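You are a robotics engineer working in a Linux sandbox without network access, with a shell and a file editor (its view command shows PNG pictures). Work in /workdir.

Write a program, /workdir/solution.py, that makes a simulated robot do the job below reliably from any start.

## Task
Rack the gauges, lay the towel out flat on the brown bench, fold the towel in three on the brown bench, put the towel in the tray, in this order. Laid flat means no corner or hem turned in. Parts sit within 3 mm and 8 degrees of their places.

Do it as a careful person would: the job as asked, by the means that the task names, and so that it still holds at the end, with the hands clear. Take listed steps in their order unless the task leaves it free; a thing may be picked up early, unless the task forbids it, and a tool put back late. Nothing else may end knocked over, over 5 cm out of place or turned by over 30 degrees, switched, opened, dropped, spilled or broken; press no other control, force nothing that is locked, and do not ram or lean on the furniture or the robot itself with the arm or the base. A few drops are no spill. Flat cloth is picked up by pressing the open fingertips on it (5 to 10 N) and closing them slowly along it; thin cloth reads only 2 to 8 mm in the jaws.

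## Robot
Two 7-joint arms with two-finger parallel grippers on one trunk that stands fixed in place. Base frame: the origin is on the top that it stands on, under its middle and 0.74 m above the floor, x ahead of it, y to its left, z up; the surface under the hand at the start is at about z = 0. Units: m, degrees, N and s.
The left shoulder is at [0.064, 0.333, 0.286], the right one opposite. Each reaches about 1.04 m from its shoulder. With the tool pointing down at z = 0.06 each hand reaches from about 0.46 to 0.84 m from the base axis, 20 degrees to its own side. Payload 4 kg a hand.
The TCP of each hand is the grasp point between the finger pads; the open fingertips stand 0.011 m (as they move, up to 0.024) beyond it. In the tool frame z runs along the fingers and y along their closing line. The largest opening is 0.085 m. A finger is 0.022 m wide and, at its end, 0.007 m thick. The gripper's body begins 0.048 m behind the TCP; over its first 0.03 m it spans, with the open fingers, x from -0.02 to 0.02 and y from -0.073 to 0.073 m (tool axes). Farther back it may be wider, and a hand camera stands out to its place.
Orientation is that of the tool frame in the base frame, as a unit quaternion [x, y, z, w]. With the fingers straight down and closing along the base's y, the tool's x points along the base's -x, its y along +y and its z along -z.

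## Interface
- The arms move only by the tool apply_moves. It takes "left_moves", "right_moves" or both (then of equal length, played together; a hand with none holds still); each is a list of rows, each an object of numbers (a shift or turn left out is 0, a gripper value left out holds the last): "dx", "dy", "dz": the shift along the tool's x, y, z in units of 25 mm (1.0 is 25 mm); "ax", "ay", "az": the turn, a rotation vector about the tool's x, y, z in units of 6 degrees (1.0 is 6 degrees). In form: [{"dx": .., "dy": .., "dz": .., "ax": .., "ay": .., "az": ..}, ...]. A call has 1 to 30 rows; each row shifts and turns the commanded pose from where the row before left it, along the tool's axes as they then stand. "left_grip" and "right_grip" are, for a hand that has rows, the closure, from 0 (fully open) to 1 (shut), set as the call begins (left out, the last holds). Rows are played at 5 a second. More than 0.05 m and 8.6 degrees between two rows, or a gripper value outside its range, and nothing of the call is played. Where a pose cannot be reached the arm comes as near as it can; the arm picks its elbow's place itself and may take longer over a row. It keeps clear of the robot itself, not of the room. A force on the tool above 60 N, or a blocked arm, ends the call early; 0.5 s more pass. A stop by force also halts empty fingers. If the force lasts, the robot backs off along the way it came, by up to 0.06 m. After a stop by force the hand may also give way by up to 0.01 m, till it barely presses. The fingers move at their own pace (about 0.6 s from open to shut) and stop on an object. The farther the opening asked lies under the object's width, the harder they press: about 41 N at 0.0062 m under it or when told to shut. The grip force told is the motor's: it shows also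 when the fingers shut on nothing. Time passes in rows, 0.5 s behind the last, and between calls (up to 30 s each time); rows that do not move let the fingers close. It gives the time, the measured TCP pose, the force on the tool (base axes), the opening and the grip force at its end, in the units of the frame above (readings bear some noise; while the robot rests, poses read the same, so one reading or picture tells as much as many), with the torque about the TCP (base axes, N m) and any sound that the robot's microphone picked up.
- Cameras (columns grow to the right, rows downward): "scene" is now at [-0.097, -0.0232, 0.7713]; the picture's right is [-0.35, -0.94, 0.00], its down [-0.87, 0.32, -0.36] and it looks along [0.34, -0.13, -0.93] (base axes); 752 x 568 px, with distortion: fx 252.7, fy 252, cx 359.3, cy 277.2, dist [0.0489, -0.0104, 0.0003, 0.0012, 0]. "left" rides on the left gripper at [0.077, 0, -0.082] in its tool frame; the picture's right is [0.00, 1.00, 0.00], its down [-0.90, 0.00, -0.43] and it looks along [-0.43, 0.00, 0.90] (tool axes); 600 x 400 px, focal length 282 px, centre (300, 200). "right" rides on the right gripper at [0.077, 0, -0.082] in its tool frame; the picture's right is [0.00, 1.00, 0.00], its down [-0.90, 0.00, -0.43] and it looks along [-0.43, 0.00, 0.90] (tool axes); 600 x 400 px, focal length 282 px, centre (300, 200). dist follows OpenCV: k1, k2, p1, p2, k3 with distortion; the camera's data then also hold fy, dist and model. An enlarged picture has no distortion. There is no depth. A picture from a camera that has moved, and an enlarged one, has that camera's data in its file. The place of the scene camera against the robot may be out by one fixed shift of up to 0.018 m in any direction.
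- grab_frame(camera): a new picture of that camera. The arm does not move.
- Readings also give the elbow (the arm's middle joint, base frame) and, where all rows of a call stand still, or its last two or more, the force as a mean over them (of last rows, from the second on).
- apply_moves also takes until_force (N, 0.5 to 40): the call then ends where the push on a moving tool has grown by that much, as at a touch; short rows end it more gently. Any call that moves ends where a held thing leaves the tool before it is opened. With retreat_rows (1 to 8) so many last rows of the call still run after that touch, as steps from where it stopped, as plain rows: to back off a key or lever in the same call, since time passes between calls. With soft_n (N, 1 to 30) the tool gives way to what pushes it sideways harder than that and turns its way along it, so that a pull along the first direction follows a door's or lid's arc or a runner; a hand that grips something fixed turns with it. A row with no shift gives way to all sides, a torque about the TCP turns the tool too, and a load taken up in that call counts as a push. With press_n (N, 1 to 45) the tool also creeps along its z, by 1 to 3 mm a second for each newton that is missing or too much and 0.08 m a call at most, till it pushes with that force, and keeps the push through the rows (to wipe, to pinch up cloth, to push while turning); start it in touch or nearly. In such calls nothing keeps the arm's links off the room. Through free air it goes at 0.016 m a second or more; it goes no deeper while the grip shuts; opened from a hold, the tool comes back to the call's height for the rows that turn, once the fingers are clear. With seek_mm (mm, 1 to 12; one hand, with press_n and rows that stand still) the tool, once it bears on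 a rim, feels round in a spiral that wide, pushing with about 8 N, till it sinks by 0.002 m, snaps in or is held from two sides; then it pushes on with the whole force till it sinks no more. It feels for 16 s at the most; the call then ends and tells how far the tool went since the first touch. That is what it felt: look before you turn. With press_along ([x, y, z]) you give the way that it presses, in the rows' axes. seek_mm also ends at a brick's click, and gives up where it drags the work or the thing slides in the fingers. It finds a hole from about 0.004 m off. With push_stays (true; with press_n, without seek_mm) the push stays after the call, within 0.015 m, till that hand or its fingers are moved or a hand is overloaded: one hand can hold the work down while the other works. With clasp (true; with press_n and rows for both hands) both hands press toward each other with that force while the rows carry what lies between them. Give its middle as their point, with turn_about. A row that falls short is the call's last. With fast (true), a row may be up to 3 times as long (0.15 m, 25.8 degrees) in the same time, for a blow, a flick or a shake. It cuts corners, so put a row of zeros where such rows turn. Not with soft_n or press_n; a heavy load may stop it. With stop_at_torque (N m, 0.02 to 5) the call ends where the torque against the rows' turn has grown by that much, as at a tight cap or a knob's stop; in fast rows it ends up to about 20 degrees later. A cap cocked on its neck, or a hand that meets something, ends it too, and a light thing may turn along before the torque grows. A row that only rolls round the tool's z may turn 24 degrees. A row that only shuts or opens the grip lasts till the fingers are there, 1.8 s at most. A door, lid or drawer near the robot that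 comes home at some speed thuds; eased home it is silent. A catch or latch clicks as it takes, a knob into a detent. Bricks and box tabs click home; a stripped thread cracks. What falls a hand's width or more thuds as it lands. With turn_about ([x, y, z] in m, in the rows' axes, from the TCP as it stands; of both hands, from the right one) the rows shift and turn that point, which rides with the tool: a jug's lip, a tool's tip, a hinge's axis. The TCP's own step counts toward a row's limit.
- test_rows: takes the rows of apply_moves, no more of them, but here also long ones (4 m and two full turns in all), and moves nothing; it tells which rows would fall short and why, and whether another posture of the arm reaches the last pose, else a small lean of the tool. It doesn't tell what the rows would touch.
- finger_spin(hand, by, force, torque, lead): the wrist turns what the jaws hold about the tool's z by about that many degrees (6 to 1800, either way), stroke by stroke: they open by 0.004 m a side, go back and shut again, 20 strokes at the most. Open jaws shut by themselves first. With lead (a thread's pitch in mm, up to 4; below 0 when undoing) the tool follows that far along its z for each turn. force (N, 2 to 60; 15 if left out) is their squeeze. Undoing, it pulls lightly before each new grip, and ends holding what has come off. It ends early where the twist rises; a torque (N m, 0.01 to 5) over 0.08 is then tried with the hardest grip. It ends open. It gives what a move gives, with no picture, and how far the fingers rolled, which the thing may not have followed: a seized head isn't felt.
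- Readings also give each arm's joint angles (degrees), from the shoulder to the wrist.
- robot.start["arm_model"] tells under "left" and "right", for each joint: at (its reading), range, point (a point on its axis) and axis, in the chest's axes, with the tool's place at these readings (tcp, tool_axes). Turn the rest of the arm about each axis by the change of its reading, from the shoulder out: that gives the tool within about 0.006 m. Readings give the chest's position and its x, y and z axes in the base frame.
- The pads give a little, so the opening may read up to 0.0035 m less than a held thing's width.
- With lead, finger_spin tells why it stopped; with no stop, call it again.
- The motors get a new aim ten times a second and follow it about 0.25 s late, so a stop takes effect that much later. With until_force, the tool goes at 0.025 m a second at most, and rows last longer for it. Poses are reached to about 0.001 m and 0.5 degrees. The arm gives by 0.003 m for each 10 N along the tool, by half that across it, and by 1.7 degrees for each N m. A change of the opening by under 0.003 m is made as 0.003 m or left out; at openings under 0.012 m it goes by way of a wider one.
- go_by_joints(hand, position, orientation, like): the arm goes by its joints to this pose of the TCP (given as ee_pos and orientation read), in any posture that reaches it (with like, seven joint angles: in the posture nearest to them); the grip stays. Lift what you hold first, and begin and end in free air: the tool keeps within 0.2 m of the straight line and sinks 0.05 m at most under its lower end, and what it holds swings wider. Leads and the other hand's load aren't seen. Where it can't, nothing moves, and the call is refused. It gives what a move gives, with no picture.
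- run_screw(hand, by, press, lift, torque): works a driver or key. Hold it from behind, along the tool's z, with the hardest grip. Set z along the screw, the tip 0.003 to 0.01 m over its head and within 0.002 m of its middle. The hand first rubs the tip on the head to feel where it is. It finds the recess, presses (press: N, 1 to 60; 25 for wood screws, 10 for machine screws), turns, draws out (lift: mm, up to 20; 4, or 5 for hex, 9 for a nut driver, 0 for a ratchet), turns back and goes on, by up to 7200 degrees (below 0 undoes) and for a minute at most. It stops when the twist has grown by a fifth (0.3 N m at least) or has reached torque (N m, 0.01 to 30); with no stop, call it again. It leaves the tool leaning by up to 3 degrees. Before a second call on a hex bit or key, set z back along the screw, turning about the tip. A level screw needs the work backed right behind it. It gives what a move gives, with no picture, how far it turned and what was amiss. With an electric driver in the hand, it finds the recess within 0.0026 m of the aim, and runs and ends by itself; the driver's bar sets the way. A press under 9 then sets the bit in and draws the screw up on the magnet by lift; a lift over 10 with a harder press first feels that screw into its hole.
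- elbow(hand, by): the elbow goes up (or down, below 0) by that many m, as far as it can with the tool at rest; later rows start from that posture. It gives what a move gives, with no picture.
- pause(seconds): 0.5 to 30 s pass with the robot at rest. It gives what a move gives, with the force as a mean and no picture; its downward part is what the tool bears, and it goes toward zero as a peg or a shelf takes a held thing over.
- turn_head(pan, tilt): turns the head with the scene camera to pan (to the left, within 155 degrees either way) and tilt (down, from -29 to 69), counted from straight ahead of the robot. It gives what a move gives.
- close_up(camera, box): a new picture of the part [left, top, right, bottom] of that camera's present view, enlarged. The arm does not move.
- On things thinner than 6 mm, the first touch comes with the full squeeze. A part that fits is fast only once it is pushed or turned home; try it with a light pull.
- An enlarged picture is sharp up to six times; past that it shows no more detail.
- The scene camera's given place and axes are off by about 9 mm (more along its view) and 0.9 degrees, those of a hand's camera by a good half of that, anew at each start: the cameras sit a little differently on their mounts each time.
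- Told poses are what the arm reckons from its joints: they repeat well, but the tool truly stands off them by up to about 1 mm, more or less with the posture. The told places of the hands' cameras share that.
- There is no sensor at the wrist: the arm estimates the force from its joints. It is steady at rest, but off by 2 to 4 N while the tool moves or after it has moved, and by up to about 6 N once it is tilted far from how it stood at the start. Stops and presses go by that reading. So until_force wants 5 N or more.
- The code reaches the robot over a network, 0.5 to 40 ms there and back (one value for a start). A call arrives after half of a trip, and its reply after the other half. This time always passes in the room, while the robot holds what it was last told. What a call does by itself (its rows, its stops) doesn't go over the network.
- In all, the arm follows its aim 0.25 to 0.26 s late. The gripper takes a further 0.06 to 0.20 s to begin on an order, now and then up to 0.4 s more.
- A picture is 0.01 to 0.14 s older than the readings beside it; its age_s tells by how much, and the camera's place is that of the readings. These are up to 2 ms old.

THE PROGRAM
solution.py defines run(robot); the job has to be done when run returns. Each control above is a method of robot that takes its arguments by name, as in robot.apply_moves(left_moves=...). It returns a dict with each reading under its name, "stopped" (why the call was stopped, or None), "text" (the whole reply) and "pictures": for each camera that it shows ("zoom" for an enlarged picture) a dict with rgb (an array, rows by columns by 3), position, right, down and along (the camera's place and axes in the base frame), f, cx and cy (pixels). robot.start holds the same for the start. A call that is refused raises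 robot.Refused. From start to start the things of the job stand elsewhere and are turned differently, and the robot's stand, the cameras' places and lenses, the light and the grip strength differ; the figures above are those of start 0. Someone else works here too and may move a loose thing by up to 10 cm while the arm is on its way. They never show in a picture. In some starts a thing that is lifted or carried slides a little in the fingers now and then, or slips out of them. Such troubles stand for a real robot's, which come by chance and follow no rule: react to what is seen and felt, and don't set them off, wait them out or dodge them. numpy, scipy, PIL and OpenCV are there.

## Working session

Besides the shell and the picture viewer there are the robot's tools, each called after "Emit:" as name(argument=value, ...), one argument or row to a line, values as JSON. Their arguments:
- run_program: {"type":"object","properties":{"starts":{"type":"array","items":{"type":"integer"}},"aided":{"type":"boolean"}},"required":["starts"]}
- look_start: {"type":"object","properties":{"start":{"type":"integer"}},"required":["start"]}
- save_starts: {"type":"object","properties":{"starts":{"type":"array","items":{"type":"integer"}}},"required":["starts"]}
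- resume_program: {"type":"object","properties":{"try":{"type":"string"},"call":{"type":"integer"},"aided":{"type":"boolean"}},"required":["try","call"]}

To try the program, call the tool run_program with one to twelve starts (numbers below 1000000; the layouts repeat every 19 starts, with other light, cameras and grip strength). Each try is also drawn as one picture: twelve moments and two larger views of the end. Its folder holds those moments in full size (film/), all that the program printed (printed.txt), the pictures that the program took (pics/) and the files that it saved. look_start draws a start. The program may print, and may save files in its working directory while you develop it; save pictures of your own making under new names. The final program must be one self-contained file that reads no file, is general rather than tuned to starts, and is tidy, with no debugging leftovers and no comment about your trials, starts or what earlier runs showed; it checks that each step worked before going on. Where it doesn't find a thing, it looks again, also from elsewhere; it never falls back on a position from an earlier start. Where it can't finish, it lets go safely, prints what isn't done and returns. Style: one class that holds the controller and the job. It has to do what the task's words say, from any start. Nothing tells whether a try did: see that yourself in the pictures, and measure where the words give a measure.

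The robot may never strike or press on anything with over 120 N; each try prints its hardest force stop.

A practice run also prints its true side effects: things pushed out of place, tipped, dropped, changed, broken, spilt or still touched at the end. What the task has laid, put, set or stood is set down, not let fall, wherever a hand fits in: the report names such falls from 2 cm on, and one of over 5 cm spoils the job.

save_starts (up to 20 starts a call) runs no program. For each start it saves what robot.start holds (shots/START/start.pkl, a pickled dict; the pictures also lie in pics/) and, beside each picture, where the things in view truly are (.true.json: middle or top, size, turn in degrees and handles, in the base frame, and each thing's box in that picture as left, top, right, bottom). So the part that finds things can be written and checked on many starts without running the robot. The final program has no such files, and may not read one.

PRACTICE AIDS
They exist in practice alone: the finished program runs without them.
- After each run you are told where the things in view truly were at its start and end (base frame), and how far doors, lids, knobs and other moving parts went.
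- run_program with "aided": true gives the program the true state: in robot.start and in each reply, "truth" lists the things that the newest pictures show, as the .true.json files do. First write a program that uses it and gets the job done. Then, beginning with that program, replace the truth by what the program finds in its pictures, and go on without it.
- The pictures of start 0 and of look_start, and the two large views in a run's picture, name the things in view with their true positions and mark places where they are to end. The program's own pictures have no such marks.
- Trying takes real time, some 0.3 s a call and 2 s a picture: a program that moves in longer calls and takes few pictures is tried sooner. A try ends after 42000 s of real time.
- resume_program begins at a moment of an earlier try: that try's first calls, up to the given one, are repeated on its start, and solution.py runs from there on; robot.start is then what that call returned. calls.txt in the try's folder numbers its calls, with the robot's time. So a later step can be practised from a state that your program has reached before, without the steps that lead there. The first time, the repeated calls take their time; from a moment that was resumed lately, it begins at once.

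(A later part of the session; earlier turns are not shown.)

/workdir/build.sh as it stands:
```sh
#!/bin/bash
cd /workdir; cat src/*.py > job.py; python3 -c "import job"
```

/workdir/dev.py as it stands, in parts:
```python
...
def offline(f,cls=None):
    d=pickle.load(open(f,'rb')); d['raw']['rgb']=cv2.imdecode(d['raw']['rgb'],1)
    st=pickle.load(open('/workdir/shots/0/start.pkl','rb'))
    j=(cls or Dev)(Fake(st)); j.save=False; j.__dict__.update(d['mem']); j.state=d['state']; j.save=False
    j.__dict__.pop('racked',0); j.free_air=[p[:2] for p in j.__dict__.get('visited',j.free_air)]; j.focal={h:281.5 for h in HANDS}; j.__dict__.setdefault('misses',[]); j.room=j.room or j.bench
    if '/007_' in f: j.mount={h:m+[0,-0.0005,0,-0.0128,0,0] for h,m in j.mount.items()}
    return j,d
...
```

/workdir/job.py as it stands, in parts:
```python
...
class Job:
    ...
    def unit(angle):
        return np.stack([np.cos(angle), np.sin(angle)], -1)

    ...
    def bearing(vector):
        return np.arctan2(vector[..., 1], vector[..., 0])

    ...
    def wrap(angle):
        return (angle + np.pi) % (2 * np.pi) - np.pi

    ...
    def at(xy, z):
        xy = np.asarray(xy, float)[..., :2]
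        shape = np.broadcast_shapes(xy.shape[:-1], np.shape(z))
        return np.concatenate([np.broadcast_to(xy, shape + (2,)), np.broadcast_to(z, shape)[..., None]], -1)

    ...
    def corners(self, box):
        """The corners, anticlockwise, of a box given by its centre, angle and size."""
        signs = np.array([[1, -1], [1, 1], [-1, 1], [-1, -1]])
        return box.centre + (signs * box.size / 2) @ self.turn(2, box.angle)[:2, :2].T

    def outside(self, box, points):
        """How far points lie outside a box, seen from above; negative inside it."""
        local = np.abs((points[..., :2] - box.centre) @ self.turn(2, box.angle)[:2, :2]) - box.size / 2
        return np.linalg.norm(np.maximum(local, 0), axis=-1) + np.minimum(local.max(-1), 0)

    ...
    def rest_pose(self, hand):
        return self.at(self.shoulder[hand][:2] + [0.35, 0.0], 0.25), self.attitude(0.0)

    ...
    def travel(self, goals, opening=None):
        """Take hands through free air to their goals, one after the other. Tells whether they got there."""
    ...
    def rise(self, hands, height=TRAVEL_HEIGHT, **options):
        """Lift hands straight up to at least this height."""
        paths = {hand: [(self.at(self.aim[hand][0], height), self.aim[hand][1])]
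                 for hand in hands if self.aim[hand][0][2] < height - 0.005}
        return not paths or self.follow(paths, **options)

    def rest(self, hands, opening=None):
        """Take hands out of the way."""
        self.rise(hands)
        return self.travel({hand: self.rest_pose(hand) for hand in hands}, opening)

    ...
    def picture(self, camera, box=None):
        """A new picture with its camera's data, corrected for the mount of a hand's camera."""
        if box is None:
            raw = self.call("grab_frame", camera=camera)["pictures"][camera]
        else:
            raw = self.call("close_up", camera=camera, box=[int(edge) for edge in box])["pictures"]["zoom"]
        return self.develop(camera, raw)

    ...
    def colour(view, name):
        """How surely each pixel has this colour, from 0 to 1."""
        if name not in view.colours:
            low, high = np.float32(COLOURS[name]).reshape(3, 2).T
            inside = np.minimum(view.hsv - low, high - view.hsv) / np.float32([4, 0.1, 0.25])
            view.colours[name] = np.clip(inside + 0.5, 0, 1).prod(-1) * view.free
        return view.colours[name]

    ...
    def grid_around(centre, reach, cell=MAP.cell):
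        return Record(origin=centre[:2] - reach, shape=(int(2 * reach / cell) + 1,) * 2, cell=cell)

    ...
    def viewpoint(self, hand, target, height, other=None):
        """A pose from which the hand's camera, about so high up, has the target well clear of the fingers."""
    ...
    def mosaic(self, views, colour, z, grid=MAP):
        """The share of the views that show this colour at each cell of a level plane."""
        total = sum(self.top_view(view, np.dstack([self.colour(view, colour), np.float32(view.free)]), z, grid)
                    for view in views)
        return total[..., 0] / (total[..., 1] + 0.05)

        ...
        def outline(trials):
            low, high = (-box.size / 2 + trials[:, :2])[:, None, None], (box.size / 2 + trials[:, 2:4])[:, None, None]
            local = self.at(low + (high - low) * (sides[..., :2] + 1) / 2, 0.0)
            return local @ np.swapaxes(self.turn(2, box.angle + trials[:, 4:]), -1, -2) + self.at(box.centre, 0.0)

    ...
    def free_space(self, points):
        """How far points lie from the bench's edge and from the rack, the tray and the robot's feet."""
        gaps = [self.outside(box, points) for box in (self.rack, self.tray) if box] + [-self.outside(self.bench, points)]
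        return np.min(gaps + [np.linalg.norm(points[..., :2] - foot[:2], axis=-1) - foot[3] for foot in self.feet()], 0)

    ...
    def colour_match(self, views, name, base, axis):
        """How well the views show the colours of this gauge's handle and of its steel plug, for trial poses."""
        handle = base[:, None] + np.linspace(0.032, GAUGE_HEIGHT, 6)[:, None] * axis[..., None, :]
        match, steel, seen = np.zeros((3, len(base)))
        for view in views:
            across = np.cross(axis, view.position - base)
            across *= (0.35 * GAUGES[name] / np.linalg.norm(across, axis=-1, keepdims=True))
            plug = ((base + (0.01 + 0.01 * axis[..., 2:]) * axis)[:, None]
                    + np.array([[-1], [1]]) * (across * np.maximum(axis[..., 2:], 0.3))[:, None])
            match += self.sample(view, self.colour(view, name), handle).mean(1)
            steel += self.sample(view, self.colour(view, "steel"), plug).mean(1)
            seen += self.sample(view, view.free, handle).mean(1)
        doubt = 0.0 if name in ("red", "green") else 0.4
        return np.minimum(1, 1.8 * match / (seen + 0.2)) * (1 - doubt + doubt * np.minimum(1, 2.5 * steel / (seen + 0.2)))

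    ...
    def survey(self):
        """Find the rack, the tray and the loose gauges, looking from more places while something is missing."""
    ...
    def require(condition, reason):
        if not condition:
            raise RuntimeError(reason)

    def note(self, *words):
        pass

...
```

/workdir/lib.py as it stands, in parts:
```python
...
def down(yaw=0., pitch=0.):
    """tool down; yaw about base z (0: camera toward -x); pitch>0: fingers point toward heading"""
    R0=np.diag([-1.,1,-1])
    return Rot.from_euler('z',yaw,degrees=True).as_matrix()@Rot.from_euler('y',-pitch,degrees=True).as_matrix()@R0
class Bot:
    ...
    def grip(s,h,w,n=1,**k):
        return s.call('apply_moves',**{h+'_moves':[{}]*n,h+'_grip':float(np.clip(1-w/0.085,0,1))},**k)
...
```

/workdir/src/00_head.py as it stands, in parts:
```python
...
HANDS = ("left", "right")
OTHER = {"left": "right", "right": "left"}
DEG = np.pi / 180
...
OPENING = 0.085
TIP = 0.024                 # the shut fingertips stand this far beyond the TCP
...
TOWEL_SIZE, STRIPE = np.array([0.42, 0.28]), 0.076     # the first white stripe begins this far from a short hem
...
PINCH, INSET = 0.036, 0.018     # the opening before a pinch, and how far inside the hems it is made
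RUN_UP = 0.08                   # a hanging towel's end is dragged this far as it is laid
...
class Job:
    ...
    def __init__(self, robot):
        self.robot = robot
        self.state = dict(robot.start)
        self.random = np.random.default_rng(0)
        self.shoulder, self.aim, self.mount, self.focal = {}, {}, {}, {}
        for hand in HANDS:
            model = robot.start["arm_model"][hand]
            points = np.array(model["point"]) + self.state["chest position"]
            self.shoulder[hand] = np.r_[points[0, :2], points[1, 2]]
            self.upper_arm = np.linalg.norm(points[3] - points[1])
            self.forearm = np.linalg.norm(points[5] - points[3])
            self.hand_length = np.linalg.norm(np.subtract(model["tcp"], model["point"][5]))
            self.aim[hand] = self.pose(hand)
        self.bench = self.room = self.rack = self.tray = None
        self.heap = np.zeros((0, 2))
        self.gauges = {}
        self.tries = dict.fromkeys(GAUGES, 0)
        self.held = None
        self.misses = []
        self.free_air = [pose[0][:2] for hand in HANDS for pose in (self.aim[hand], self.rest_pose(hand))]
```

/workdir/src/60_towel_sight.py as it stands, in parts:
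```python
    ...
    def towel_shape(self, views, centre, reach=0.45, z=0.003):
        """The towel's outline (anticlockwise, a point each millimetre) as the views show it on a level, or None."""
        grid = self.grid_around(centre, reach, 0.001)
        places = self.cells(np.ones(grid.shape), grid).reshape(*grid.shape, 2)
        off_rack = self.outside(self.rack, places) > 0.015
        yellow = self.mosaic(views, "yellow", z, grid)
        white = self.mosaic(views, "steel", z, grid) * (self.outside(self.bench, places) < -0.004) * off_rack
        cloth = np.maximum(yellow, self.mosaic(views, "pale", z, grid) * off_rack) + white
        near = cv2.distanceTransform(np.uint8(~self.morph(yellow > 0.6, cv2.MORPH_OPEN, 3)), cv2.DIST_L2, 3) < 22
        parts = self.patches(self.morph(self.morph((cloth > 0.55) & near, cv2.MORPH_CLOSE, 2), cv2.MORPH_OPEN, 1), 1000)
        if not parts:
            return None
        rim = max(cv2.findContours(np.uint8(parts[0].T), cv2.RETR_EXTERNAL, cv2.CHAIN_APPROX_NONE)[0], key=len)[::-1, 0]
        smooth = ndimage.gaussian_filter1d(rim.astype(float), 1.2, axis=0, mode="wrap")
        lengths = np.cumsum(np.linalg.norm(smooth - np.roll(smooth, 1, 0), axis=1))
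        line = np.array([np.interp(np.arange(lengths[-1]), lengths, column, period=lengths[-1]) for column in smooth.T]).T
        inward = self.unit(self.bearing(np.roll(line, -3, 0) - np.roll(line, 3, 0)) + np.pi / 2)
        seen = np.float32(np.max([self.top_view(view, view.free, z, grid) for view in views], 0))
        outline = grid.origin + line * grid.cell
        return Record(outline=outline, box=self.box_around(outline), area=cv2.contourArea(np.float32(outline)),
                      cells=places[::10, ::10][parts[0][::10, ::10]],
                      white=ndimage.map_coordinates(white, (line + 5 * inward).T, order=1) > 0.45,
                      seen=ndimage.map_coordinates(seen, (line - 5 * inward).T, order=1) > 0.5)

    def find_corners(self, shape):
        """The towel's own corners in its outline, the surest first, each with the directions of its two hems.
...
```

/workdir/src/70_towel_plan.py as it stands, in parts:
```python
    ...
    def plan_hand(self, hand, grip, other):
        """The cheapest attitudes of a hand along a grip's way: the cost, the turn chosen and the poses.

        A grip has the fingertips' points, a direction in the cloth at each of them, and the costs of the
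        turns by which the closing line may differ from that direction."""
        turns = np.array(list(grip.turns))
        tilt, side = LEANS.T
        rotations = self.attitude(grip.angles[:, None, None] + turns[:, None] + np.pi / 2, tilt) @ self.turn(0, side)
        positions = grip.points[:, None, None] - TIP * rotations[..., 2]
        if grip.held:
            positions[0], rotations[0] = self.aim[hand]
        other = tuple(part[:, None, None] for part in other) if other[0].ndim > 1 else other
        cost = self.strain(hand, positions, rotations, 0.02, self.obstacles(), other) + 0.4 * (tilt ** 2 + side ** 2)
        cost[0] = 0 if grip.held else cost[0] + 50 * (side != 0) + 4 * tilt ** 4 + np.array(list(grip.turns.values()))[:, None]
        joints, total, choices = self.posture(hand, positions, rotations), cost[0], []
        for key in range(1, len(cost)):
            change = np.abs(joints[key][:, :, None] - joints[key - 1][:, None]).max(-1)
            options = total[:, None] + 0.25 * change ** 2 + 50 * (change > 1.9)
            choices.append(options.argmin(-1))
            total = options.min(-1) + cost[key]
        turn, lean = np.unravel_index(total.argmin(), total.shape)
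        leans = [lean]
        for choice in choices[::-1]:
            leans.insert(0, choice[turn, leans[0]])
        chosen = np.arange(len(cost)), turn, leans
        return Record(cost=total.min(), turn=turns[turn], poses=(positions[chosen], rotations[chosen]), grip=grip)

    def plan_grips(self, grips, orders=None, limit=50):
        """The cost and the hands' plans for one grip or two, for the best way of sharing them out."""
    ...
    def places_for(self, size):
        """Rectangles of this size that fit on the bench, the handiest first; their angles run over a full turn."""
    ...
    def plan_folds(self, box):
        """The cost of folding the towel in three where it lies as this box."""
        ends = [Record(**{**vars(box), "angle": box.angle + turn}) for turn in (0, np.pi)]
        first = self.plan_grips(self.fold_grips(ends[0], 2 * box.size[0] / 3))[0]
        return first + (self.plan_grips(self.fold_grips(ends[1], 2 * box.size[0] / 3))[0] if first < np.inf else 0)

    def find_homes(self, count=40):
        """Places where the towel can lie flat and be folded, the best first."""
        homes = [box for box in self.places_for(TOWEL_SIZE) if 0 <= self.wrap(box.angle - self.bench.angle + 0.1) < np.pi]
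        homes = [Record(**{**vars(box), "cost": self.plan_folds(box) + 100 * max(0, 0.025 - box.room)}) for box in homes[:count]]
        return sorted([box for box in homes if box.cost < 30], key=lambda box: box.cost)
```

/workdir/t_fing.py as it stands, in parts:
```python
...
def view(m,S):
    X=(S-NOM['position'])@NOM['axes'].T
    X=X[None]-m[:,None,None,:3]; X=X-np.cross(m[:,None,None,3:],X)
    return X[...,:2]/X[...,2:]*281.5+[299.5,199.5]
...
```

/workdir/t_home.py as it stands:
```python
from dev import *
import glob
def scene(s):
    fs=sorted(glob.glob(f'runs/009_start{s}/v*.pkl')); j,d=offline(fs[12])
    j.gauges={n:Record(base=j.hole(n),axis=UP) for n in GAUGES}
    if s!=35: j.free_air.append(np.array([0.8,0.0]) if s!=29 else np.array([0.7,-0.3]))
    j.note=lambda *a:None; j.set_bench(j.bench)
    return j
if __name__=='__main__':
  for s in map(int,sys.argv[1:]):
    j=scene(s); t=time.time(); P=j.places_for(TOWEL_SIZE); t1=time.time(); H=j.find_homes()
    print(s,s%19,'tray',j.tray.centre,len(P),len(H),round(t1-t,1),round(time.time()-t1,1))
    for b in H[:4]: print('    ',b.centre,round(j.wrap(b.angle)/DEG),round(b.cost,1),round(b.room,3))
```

View /workdir/v/sheet.png

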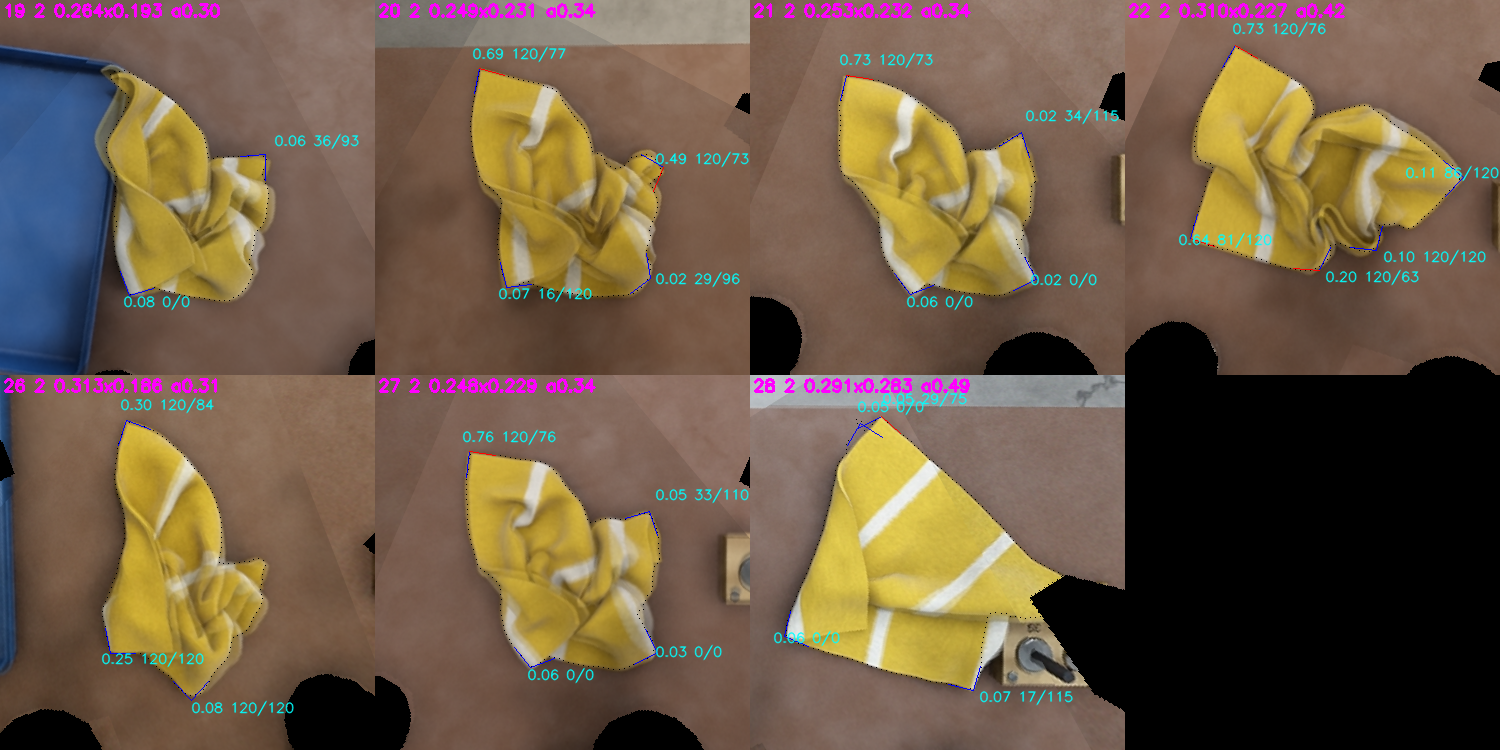

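```bash
cd /workdir && python3 - <<'E'
s=open('src/60_towel_sight.py').read()
s=s.replace('''        grid = self.grid_around(centre, reach, 0.001)
''','''        for view in views:
            yellow, value = self.colour(view, "yellow"), view.hsv[..., 2]
            nearby = cv2.GaussianBlur(yellow * value, (0, 0), 12) / (cv2.GaussianBlur(yellow, (0, 0), 12) + 1e-4)
            view.colours["stripe"] = self.colour(view, "steel") * (value > 0.88 * nearby)
        grid = self.grid_around(centre, reach, 0.001)
''').replace('self.mosaic(views, "steel", z, grid)','self.mosaic(views, "stripe", z, grid)')
s+='''
    def view_from_above(self, target, height=0.48):
        """Pictures of a place from both hands, the nearer one right over it."""
        self.rise(HANDS)
        goals = {}
        for hand in sorted(HANDS, key=lambda hand: abs(np.linalg.norm(target - self.shoulder[hand][:2]) - 0.4)):
            goals[hand] = self.viewpoint(hand, target, height, goals.get(OTHER[hand]) or self.rest_pose(OTHER[hand]))
        if not self.travel(goals, OPENING):
            self.rest(HANDS)
            self.travel(goals, OPENING)
        return [self.picture(hand) for hand in HANDS]

    def find_towel(self, z=0.003):
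        """The towel's outline, looking again from elsewhere while it is out of sight or partly hidden."""
        views, shape = [], None
        for attempt in range(4):
            if attempt > 1 and not shape or not len(self.heap):
                self.survey()
                self.require(len(self.heap), "the towel isn't in sight")
            target = self.heap.mean(0)
            if shape and attempt > 1:
                target = shape.outline[~shape.seen].mean(0)
            views = views * bool(shape) + self.view_from_above(target)
            if shape := self.towel_shape(views, self.heap.mean(0), z=z):
                self.heap = shape.cells
                if (~shape.seen).sum() < 10:
                    break
        self.require(shape, "the towel isn't in sight")
        shape.corners = self.find_corners(shape)
        self.note("towel", shape.box.centre, round(shape.box.angle / DEG), shape.box.size, round(shape.area / TOWEL_SIZE.prod(), 3),
                  [(corner.tip.round(3).tolist(), round(corner.score, 2)) for corner in shape.corners], len(views))
        return shape

    def is_flat(self, shape):
        """Whether the outline has the towel's full size and all four of its corners."""
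        tips = np.array([corner.tip for corner in shape.corners if corner.score > 0.3]).reshape(-1, 1, 2)
        gaps = np.linalg.norm(tips - self.corners(shape.box), axis=-1).min(0, initial=1)
        return (shape.area > 0.94 * TOWEL_SIZE.prod() and gaps.max() < 0.02
                and np.abs(shape.box.size - TOWEL_SIZE).max() < 0.025 and self.free_space(shape.outline).min() > -0.003)
'''
open('src/60_towel_sight.py','w').write(s)

s=open('src/70_towel_plan.py').read()
s=s.replace('''        positions = grip.points[:, None, None] - TIP * rotations[..., 2]
''','''        positions = grip.points[:, None, None] - TIP * rotations[..., 2]
        positions[..., 2] += 0.02 * np.abs(np.sin(side)) + 0.011 * np.abs(np.sin(tilt))
''')
s+='''
    def laying_way(self, box, side):
        """The fingertips' points for laying the towel as a box, by its front corner on this side (0 for one hand)."""
        hang = box.size[0] - INSET - PINCH / 2
        back, height = np.array([[hang + RUN_UP, min(hang + 0.07, 0.47)], [hang + RUN_UP, hang + 0.02],
                                 [hang + RUN_UP - 0.09, hang - 0.03], [hang / 2, 0.45 * hang], [0.04, 0.02], [0, 0.005]]).T
        front = box.size[0] / 2 - INSET - PINCH / 2
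        return self.at(box.centre + np.outer(front - back, self.unit(box.angle))
                       + side * (box.size[1] / 2 - INSET - 0.006) * self.unit(box.angle + np.pi / 2), height)

    def laying_options(self, span):
        """The best boxes in which to lay the towel when it is held by corners this far apart, or by one (span 0).

        Each comes with its cost and with the hands that take its sides."""
        span = min([0.0, *TOWEL_SIZE, np.hypot(*TOWEL_SIZE)], key=lambda known: abs(known - span))
        if span not in self.layings:
            size = np.array([TOWEL_SIZE.prod() / span, span] if span else [0.47, 0.18])
            turns = {TOWEL_SIZE[1]: (0, np.pi), TOWEL_SIZE[0]: (np.pi / 2, -np.pi / 2)}.get(span, ())
            boxes = [Record(centre=home.centre, angle=home.angle + turn, size=size, cost=home.cost)
                     for home in self.homes[:10] for turn in turns]
            boxes += [Record(**{**vars(box), "cost": 10 * bool(turns) + box.cost})
                      for box in self.spaced(self.places_for(size), 12 if turns else 24)]
            options = []
            for box in boxes:
                if box.cost > min([np.inf] + [option.cost + 4 for option in options]):
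                    continue
                grips = [Record(points=self.laying_way(box, side)[[0, 2, 3, 5]], angles=np.full(4, box.angle), held=False,
                                turns=dict.fromkeys(np.arange(4) * np.pi / 2, 0), free=True) for side in ((-1, 1) if span else (0,))]
                cost, plans = self.plan_grips(grips)
                start = np.linspace(grips[0].points[0], grips[-1].points[0], 9)
                crowded = np.mean([self.outside(thing, start) < 0.01 for thing in (self.rack, self.tray)])
                if plans:
                    options.append(Record(box=box, cost=cost + box.cost + 4 * crowded, hands=tuple(plans)))
            self.layings[span] = sorted(options, key=lambda option: option.cost)
        return self.layings[span]

    def spaced(self, boxes, count):
        """The first boxes that differ clearly from one another."""
        kept = []
        for box in boxes:
            if len(kept) < count and all(np.linalg.norm(box.centre - other.centre) > 0.03
                                         or abs(self.wrap(box.angle - other.angle)) > 0.1 for other in kept):
                kept.append(box)
        return kept

    def carrying_grips(self, holds, box):
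        """The grips that take one or two holds on the towel up, round to where it is laid as a box, and down.

        A hold has a point and the cloth's direction there: toward the other hold, or else into the cloth."""
        sides = (-1, 1) if len(holds) == 2 else (0,)
        ways = [self.laying_way(box, side) for side in sides]
        first, last = np.array([hold.point for hold in holds]), np.array([way[0] for way in ways])
        if len(holds) == 2:
            heading, span = self.bearing(first[1] - first[0]), np.linalg.norm(first[1] - first[0])
            swing, slack_span = self.wrap(box.angle + np.pi / 2 - heading), max(span, 0.215)
        else:
            heading, swing, span, slack_span = holds[0].angle, self.wrap(box.angle + np.pi - holds[0].angle), 0, 0
        share = np.array([0, 0, 0.2, 0.6, 1])
        middle = first.mean(0) + share[:, None] * (last.mean(0) - first.mean(0))
        middle[1:, 2] = np.maximum(first[:, 2].max(), last[0, 2] * np.array([0.3, 0.9, 1, 1]))
        grips = []
        for hold, side, way in zip(holds, sides, ways):
            points = middle + side / 2 * self.at(np.interp(share, [0, 0.2], [span, slack_span])[:, None]
                                                 * self.unit(heading + share * swing), 0.0)
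            points[0] = hold.point
            twist = self.wrap(heading + np.pi * (side > 0) - hold.angle)
            angles = hold.angle + np.minimum(1, 2 * share) * twist + share * swing
            grips.append(Record(points=np.r_[points, way], angles=np.r_[angles, np.full(len(way), angles[-1])],
                                turns=hold.turns, held=hold.held))
        return grips

    def plan_laying(self, holds, span, hands=None):
        """The hands' plans for laying the towel down from these holds, which certain hands may have already."""
        best, limit = None, 50
        for option in self.laying_options(span)[:8]:
            for order in permutations(range(len(holds))):
                if option.cost < limit - 1 and not (hands and len(hands) == 2 and option.hands != tuple(hands[i] for i in order)):
                    grips = self.carrying_grips([holds[index] for index in order], option.box)
                    cost, plans = self.plan_grips(grips, [hands if hands and len(hands) == 1 else option.hands])
                    if cost + option.box.cost < limit:
                        best, limit = Record(plans=plans, box=option.box, order=order), cost + option.box.cost
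            if limit < option.cost + 4:
                break
        self.note("laying", round(span, 3), best and (list(best.plans), best.box.centre, round(self.wrap(best.box.angle) / DEG)), round(limit, 1))
        return best
'''
s=s.replace('''        cost[0] = 0 if grip.held else cost[0] + 50 * (side != 0) + 4 * tilt ** 4 + np.array(list(grip.turns.values()))[:, None]
''','''        if grip.points[0, 2] < 0.1:
            cost[0] += 50 * (side != 0) + 4 * tilt ** 4 + np.array(list(grip.turns.values()))[:, None]
        cost[0] *= not grip.held
''').replace(", free=True)",")")
s=s.replace('''        homes = [Record(**{**vars(box), "cost": self.plan_folds(box) + 100 * max(0, 0.025 - box.room)}) for box in homes[:count]]''','''        homes = [Record(**{**vars(box), "cost": self.plan_folds(box) + 100 * max(0, 0.03 - box.room)})
                 for box in self.spaced(homes, count)]''').replace("def find_homes(self, count=40)","def find_homes(self, count=14)")
open('src/70_towel_plan.py','w').write(s)
s=open('src/00_head.py').read()
s=s.replace("        self.misses = []\n","        self.misses = []\n        self.homes, self.layings, self.tray_home = [], {}, None\n")
open('src/00_head.py','w').write(s)
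s=open('dev.py').read()
s=s.replace("j.__dict__.pop('racked',0);","j.__dict__.pop('racked',0); j.layings=dict(j.layings);")
open('dev.py','w').write(s)
E
./build.sh; cat > t_lay.py <<'E'
from t_home import *
for s in map(int,sys.argv[1:]):
    j=scene(s)
    if s in (19,25,26,28): j.tray.centre=np.array([0.335,0.33])
    t=time.time(); j.homes=j.find_homes(); print(s,s%19,[(b.centre.round(2).tolist(),round(j.wrap(b.angle)/DEG),round(float(b.cost),1)) for b in j.homes[:4]],round(time.time()-t))
    for span in (0,0.28,0.42,0.5):
        t=time.time(); O=j.laying_options(span)
        print('   ',span,len(O),[(o.box.centre.round(2).tolist(),round(j.wrap(o.box.angle)/DEG),round(float(o.cost),1),''.join(h[0] for h in o.hands)) for o in O[:3]],round(time.time()-t))
E
python3 t_lay.py 20 22 27 & python3 t_lay.py 19 29 35 > /tmp/o; wait; cat /tmp/o
```

```text
20 1 [([0.31, 0.15], 90, 0.4), ([0.35, 0.15], 90, 0.5), ([0.28, 0.15], 90, 0.9), ([0.31, 0.13], -105, 2.6)] 3
    0 24 [([0.39, 0.01], -90, 1.7, 'l'), ([0.39, 0.01], 90, 1.8, 'r'), ([0.39, -0.03], 90, 1.8, 'r')] 1
    0.28 17 [([0.35, 0.15], 90, 1.8, 'rl'), ([0.31, 0.15], 90, 2.1, 'rl'), ([0.35, 0.15], -90, 2.4, 'rl')] 3
    0.42 11 [([0.31, 0.15], -180, 0.8, 'lr'), ([0.35, 0.15], -180, 0.9, 'lr'), ([0.28, 0.15], -180, 1.3, 'lr')] 2
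    0.5 0 [] 0
22 3 [([0.27, 0.13], -165, 5.7), ([0.28, 0.18], -105, 6.8)] 3
    0 23 [([0.39, 0.01], -90, 1.6, 'l'), ([0.39, -0.03], 90, 1.7, 'r'), ([0.39, -0.03], -90, 1.7, 'l')] 2
    0.28 3 [([0.27, 0.13], -165, 6.7, 'lr'), ([0.28, 0.18], 75, 8.9, 'rl'), ([0.27, 0.13], 15, 10.0, 'lr')] 1
    0.42 3 [([0.27, 0.13], 105, 6.8, 'rl'), ([0.28, 0.18], 165, 7.1, 'lr'), ([0.28, 0.18], -15, 7.7, 'rl')] 1
    0.5 6 [([0.39, 0.1], -180, 5.2, 'lr'), ([0.39, 0.13], -180, 6.0, 'lr'), ([0.39, 0.1], 0, 6.0, 'rl')] 1
27 8 [([0.35, 0.15], 90, 1.0), ([0.31, 0.15], 90, 1.6), ([0.28, 0.15], 90, 2.4), ([0.31, 0.17], 105, 3.1)] 4
    0 23 [([0.41, 0.01], -90, 1.9, 'l'), ([0.41, 0.01], 90, 1.9, 'r'), ([0.41, -0.03], -90, 2.0, 'l')] 2
    0.28 17 [([0.35, 0.15], 90, 2.6, 'rl'), ([0.31, 0.15], 90, 3.5, 'rl'), ([0.35, 0.15], -90, 3.7, 'rl')] 4
    0.42 17 [([0.35, 0.15], -180, 1.3, 'lr'), ([0.31, 0.15], -180, 2.0, 'lr'), ([0.35, 0.15], 0, 2.3, 'rl')] 3
    0.5 0 [] 0
19 0 [([0.31, -0.04], 90, 0.3), ([0.31, -0.07], 90, 0.3), ([0.31, -0.11], 90, 0.3), ([0.35, -0.07], 90, 0.4)] 3
    0 21 [([0.39, -0.07], 90, 2.3, 'r'), ([0.35, -0.07], 105, 2.4, 'r'), ([0.35, -0.11], -75, 2.8, 'r')] 2
    0.28 20 [([0.35, -0.11], -90, 1.1, 'rl'), ([0.35, -0.07], 90, 1.2, 'rl'), ([0.31, -0.11], -90, 1.2, 'rl')] 3
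    0.42 18 [([0.31, -0.04], -180, 0.7, 'lr'), ([0.31, -0.07], -180, 0.7, 'lr'), ([0.31, -0.11], -180, 0.7, 'lr')] 3
    0.5 23 [([0.36, -0.09], -180, 3.7, 'lr'), ([0.36, -0.09], 0, 4.2, 'rl'), ([0.33, -0.09], -180, 4.3, 'lr')] 3
29 10 [([0.36, 0.04], 135, 0.5), ([0.33, 0.04], 135, 0.6), ([0.3, 0.05], 120, 0.7), ([0.31, 0.07], 135, 0.7)] 4
    0 20 [([0.39, 0.09], 135, 4.4, 'r'), ([0.31, -0.01], -90, 4.5, 'r'), ([0.33, 0.04], 105, 4.5, 'r')] 2
    0.28 10 [([0.36, 0.04], 135, 1.2, 'lr'), ([0.33, 0.04], 135, 1.3, 'lr'), ([0.31, 0.07], 135, 1.3, 'lr')] 5
    0.42 19 [([0.36, 0.04], 45, 1.3, 'rl'), ([0.33, 0.04], 45, 1.7, 'rl'), ([0.33, 0.01], 45, 1.8, 'rl')] 3
    0.5 23 [([0.36, 0.09], 45, 7.3, 'lr'), ([0.33, 0.07], 45, 7.9, 'rl'), ([0.3, 0.04], -135, 8.6, 'lr')] 4
35 16 [([0.43, 0.01], 89, 0.2), ([0.43, -0.03], 89, 0.2), ([0.43, 0.04], 89, 0.2), ([0.43, -0.06], 89, 0.2)] 4
    0 23 [([0.41, 0.01], -91, 1.6, 'l'), ([0.41, 0.01], 89, 1.6, 'r'), ([0.43, 0.01], 104, 1.7, 'r')] 2
    0.28 20 [([0.43, 0.04], 89, 0.7, 'rl'), ([0.43, -0.06], -91, 0.7, 'rl'), ([0.43, -0.03], -91, 0.7, 'rl')] 3
    0.42 20 [([0.43, 0.01], 179, 0.7, 'lr'), ([0.43, -0.03], 179, 0.7, 'lr'), ([0.43, -0.06], 179, 0.7, 'lr')] 3
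    0.5 24 [([0.41, 0.01], 179, 2.7, 'lr'), ([0.41, -0.03], 179, 2.8, 'lr'), ([0.41, 0.04], 179, 2.9, 'lr')] 4
```

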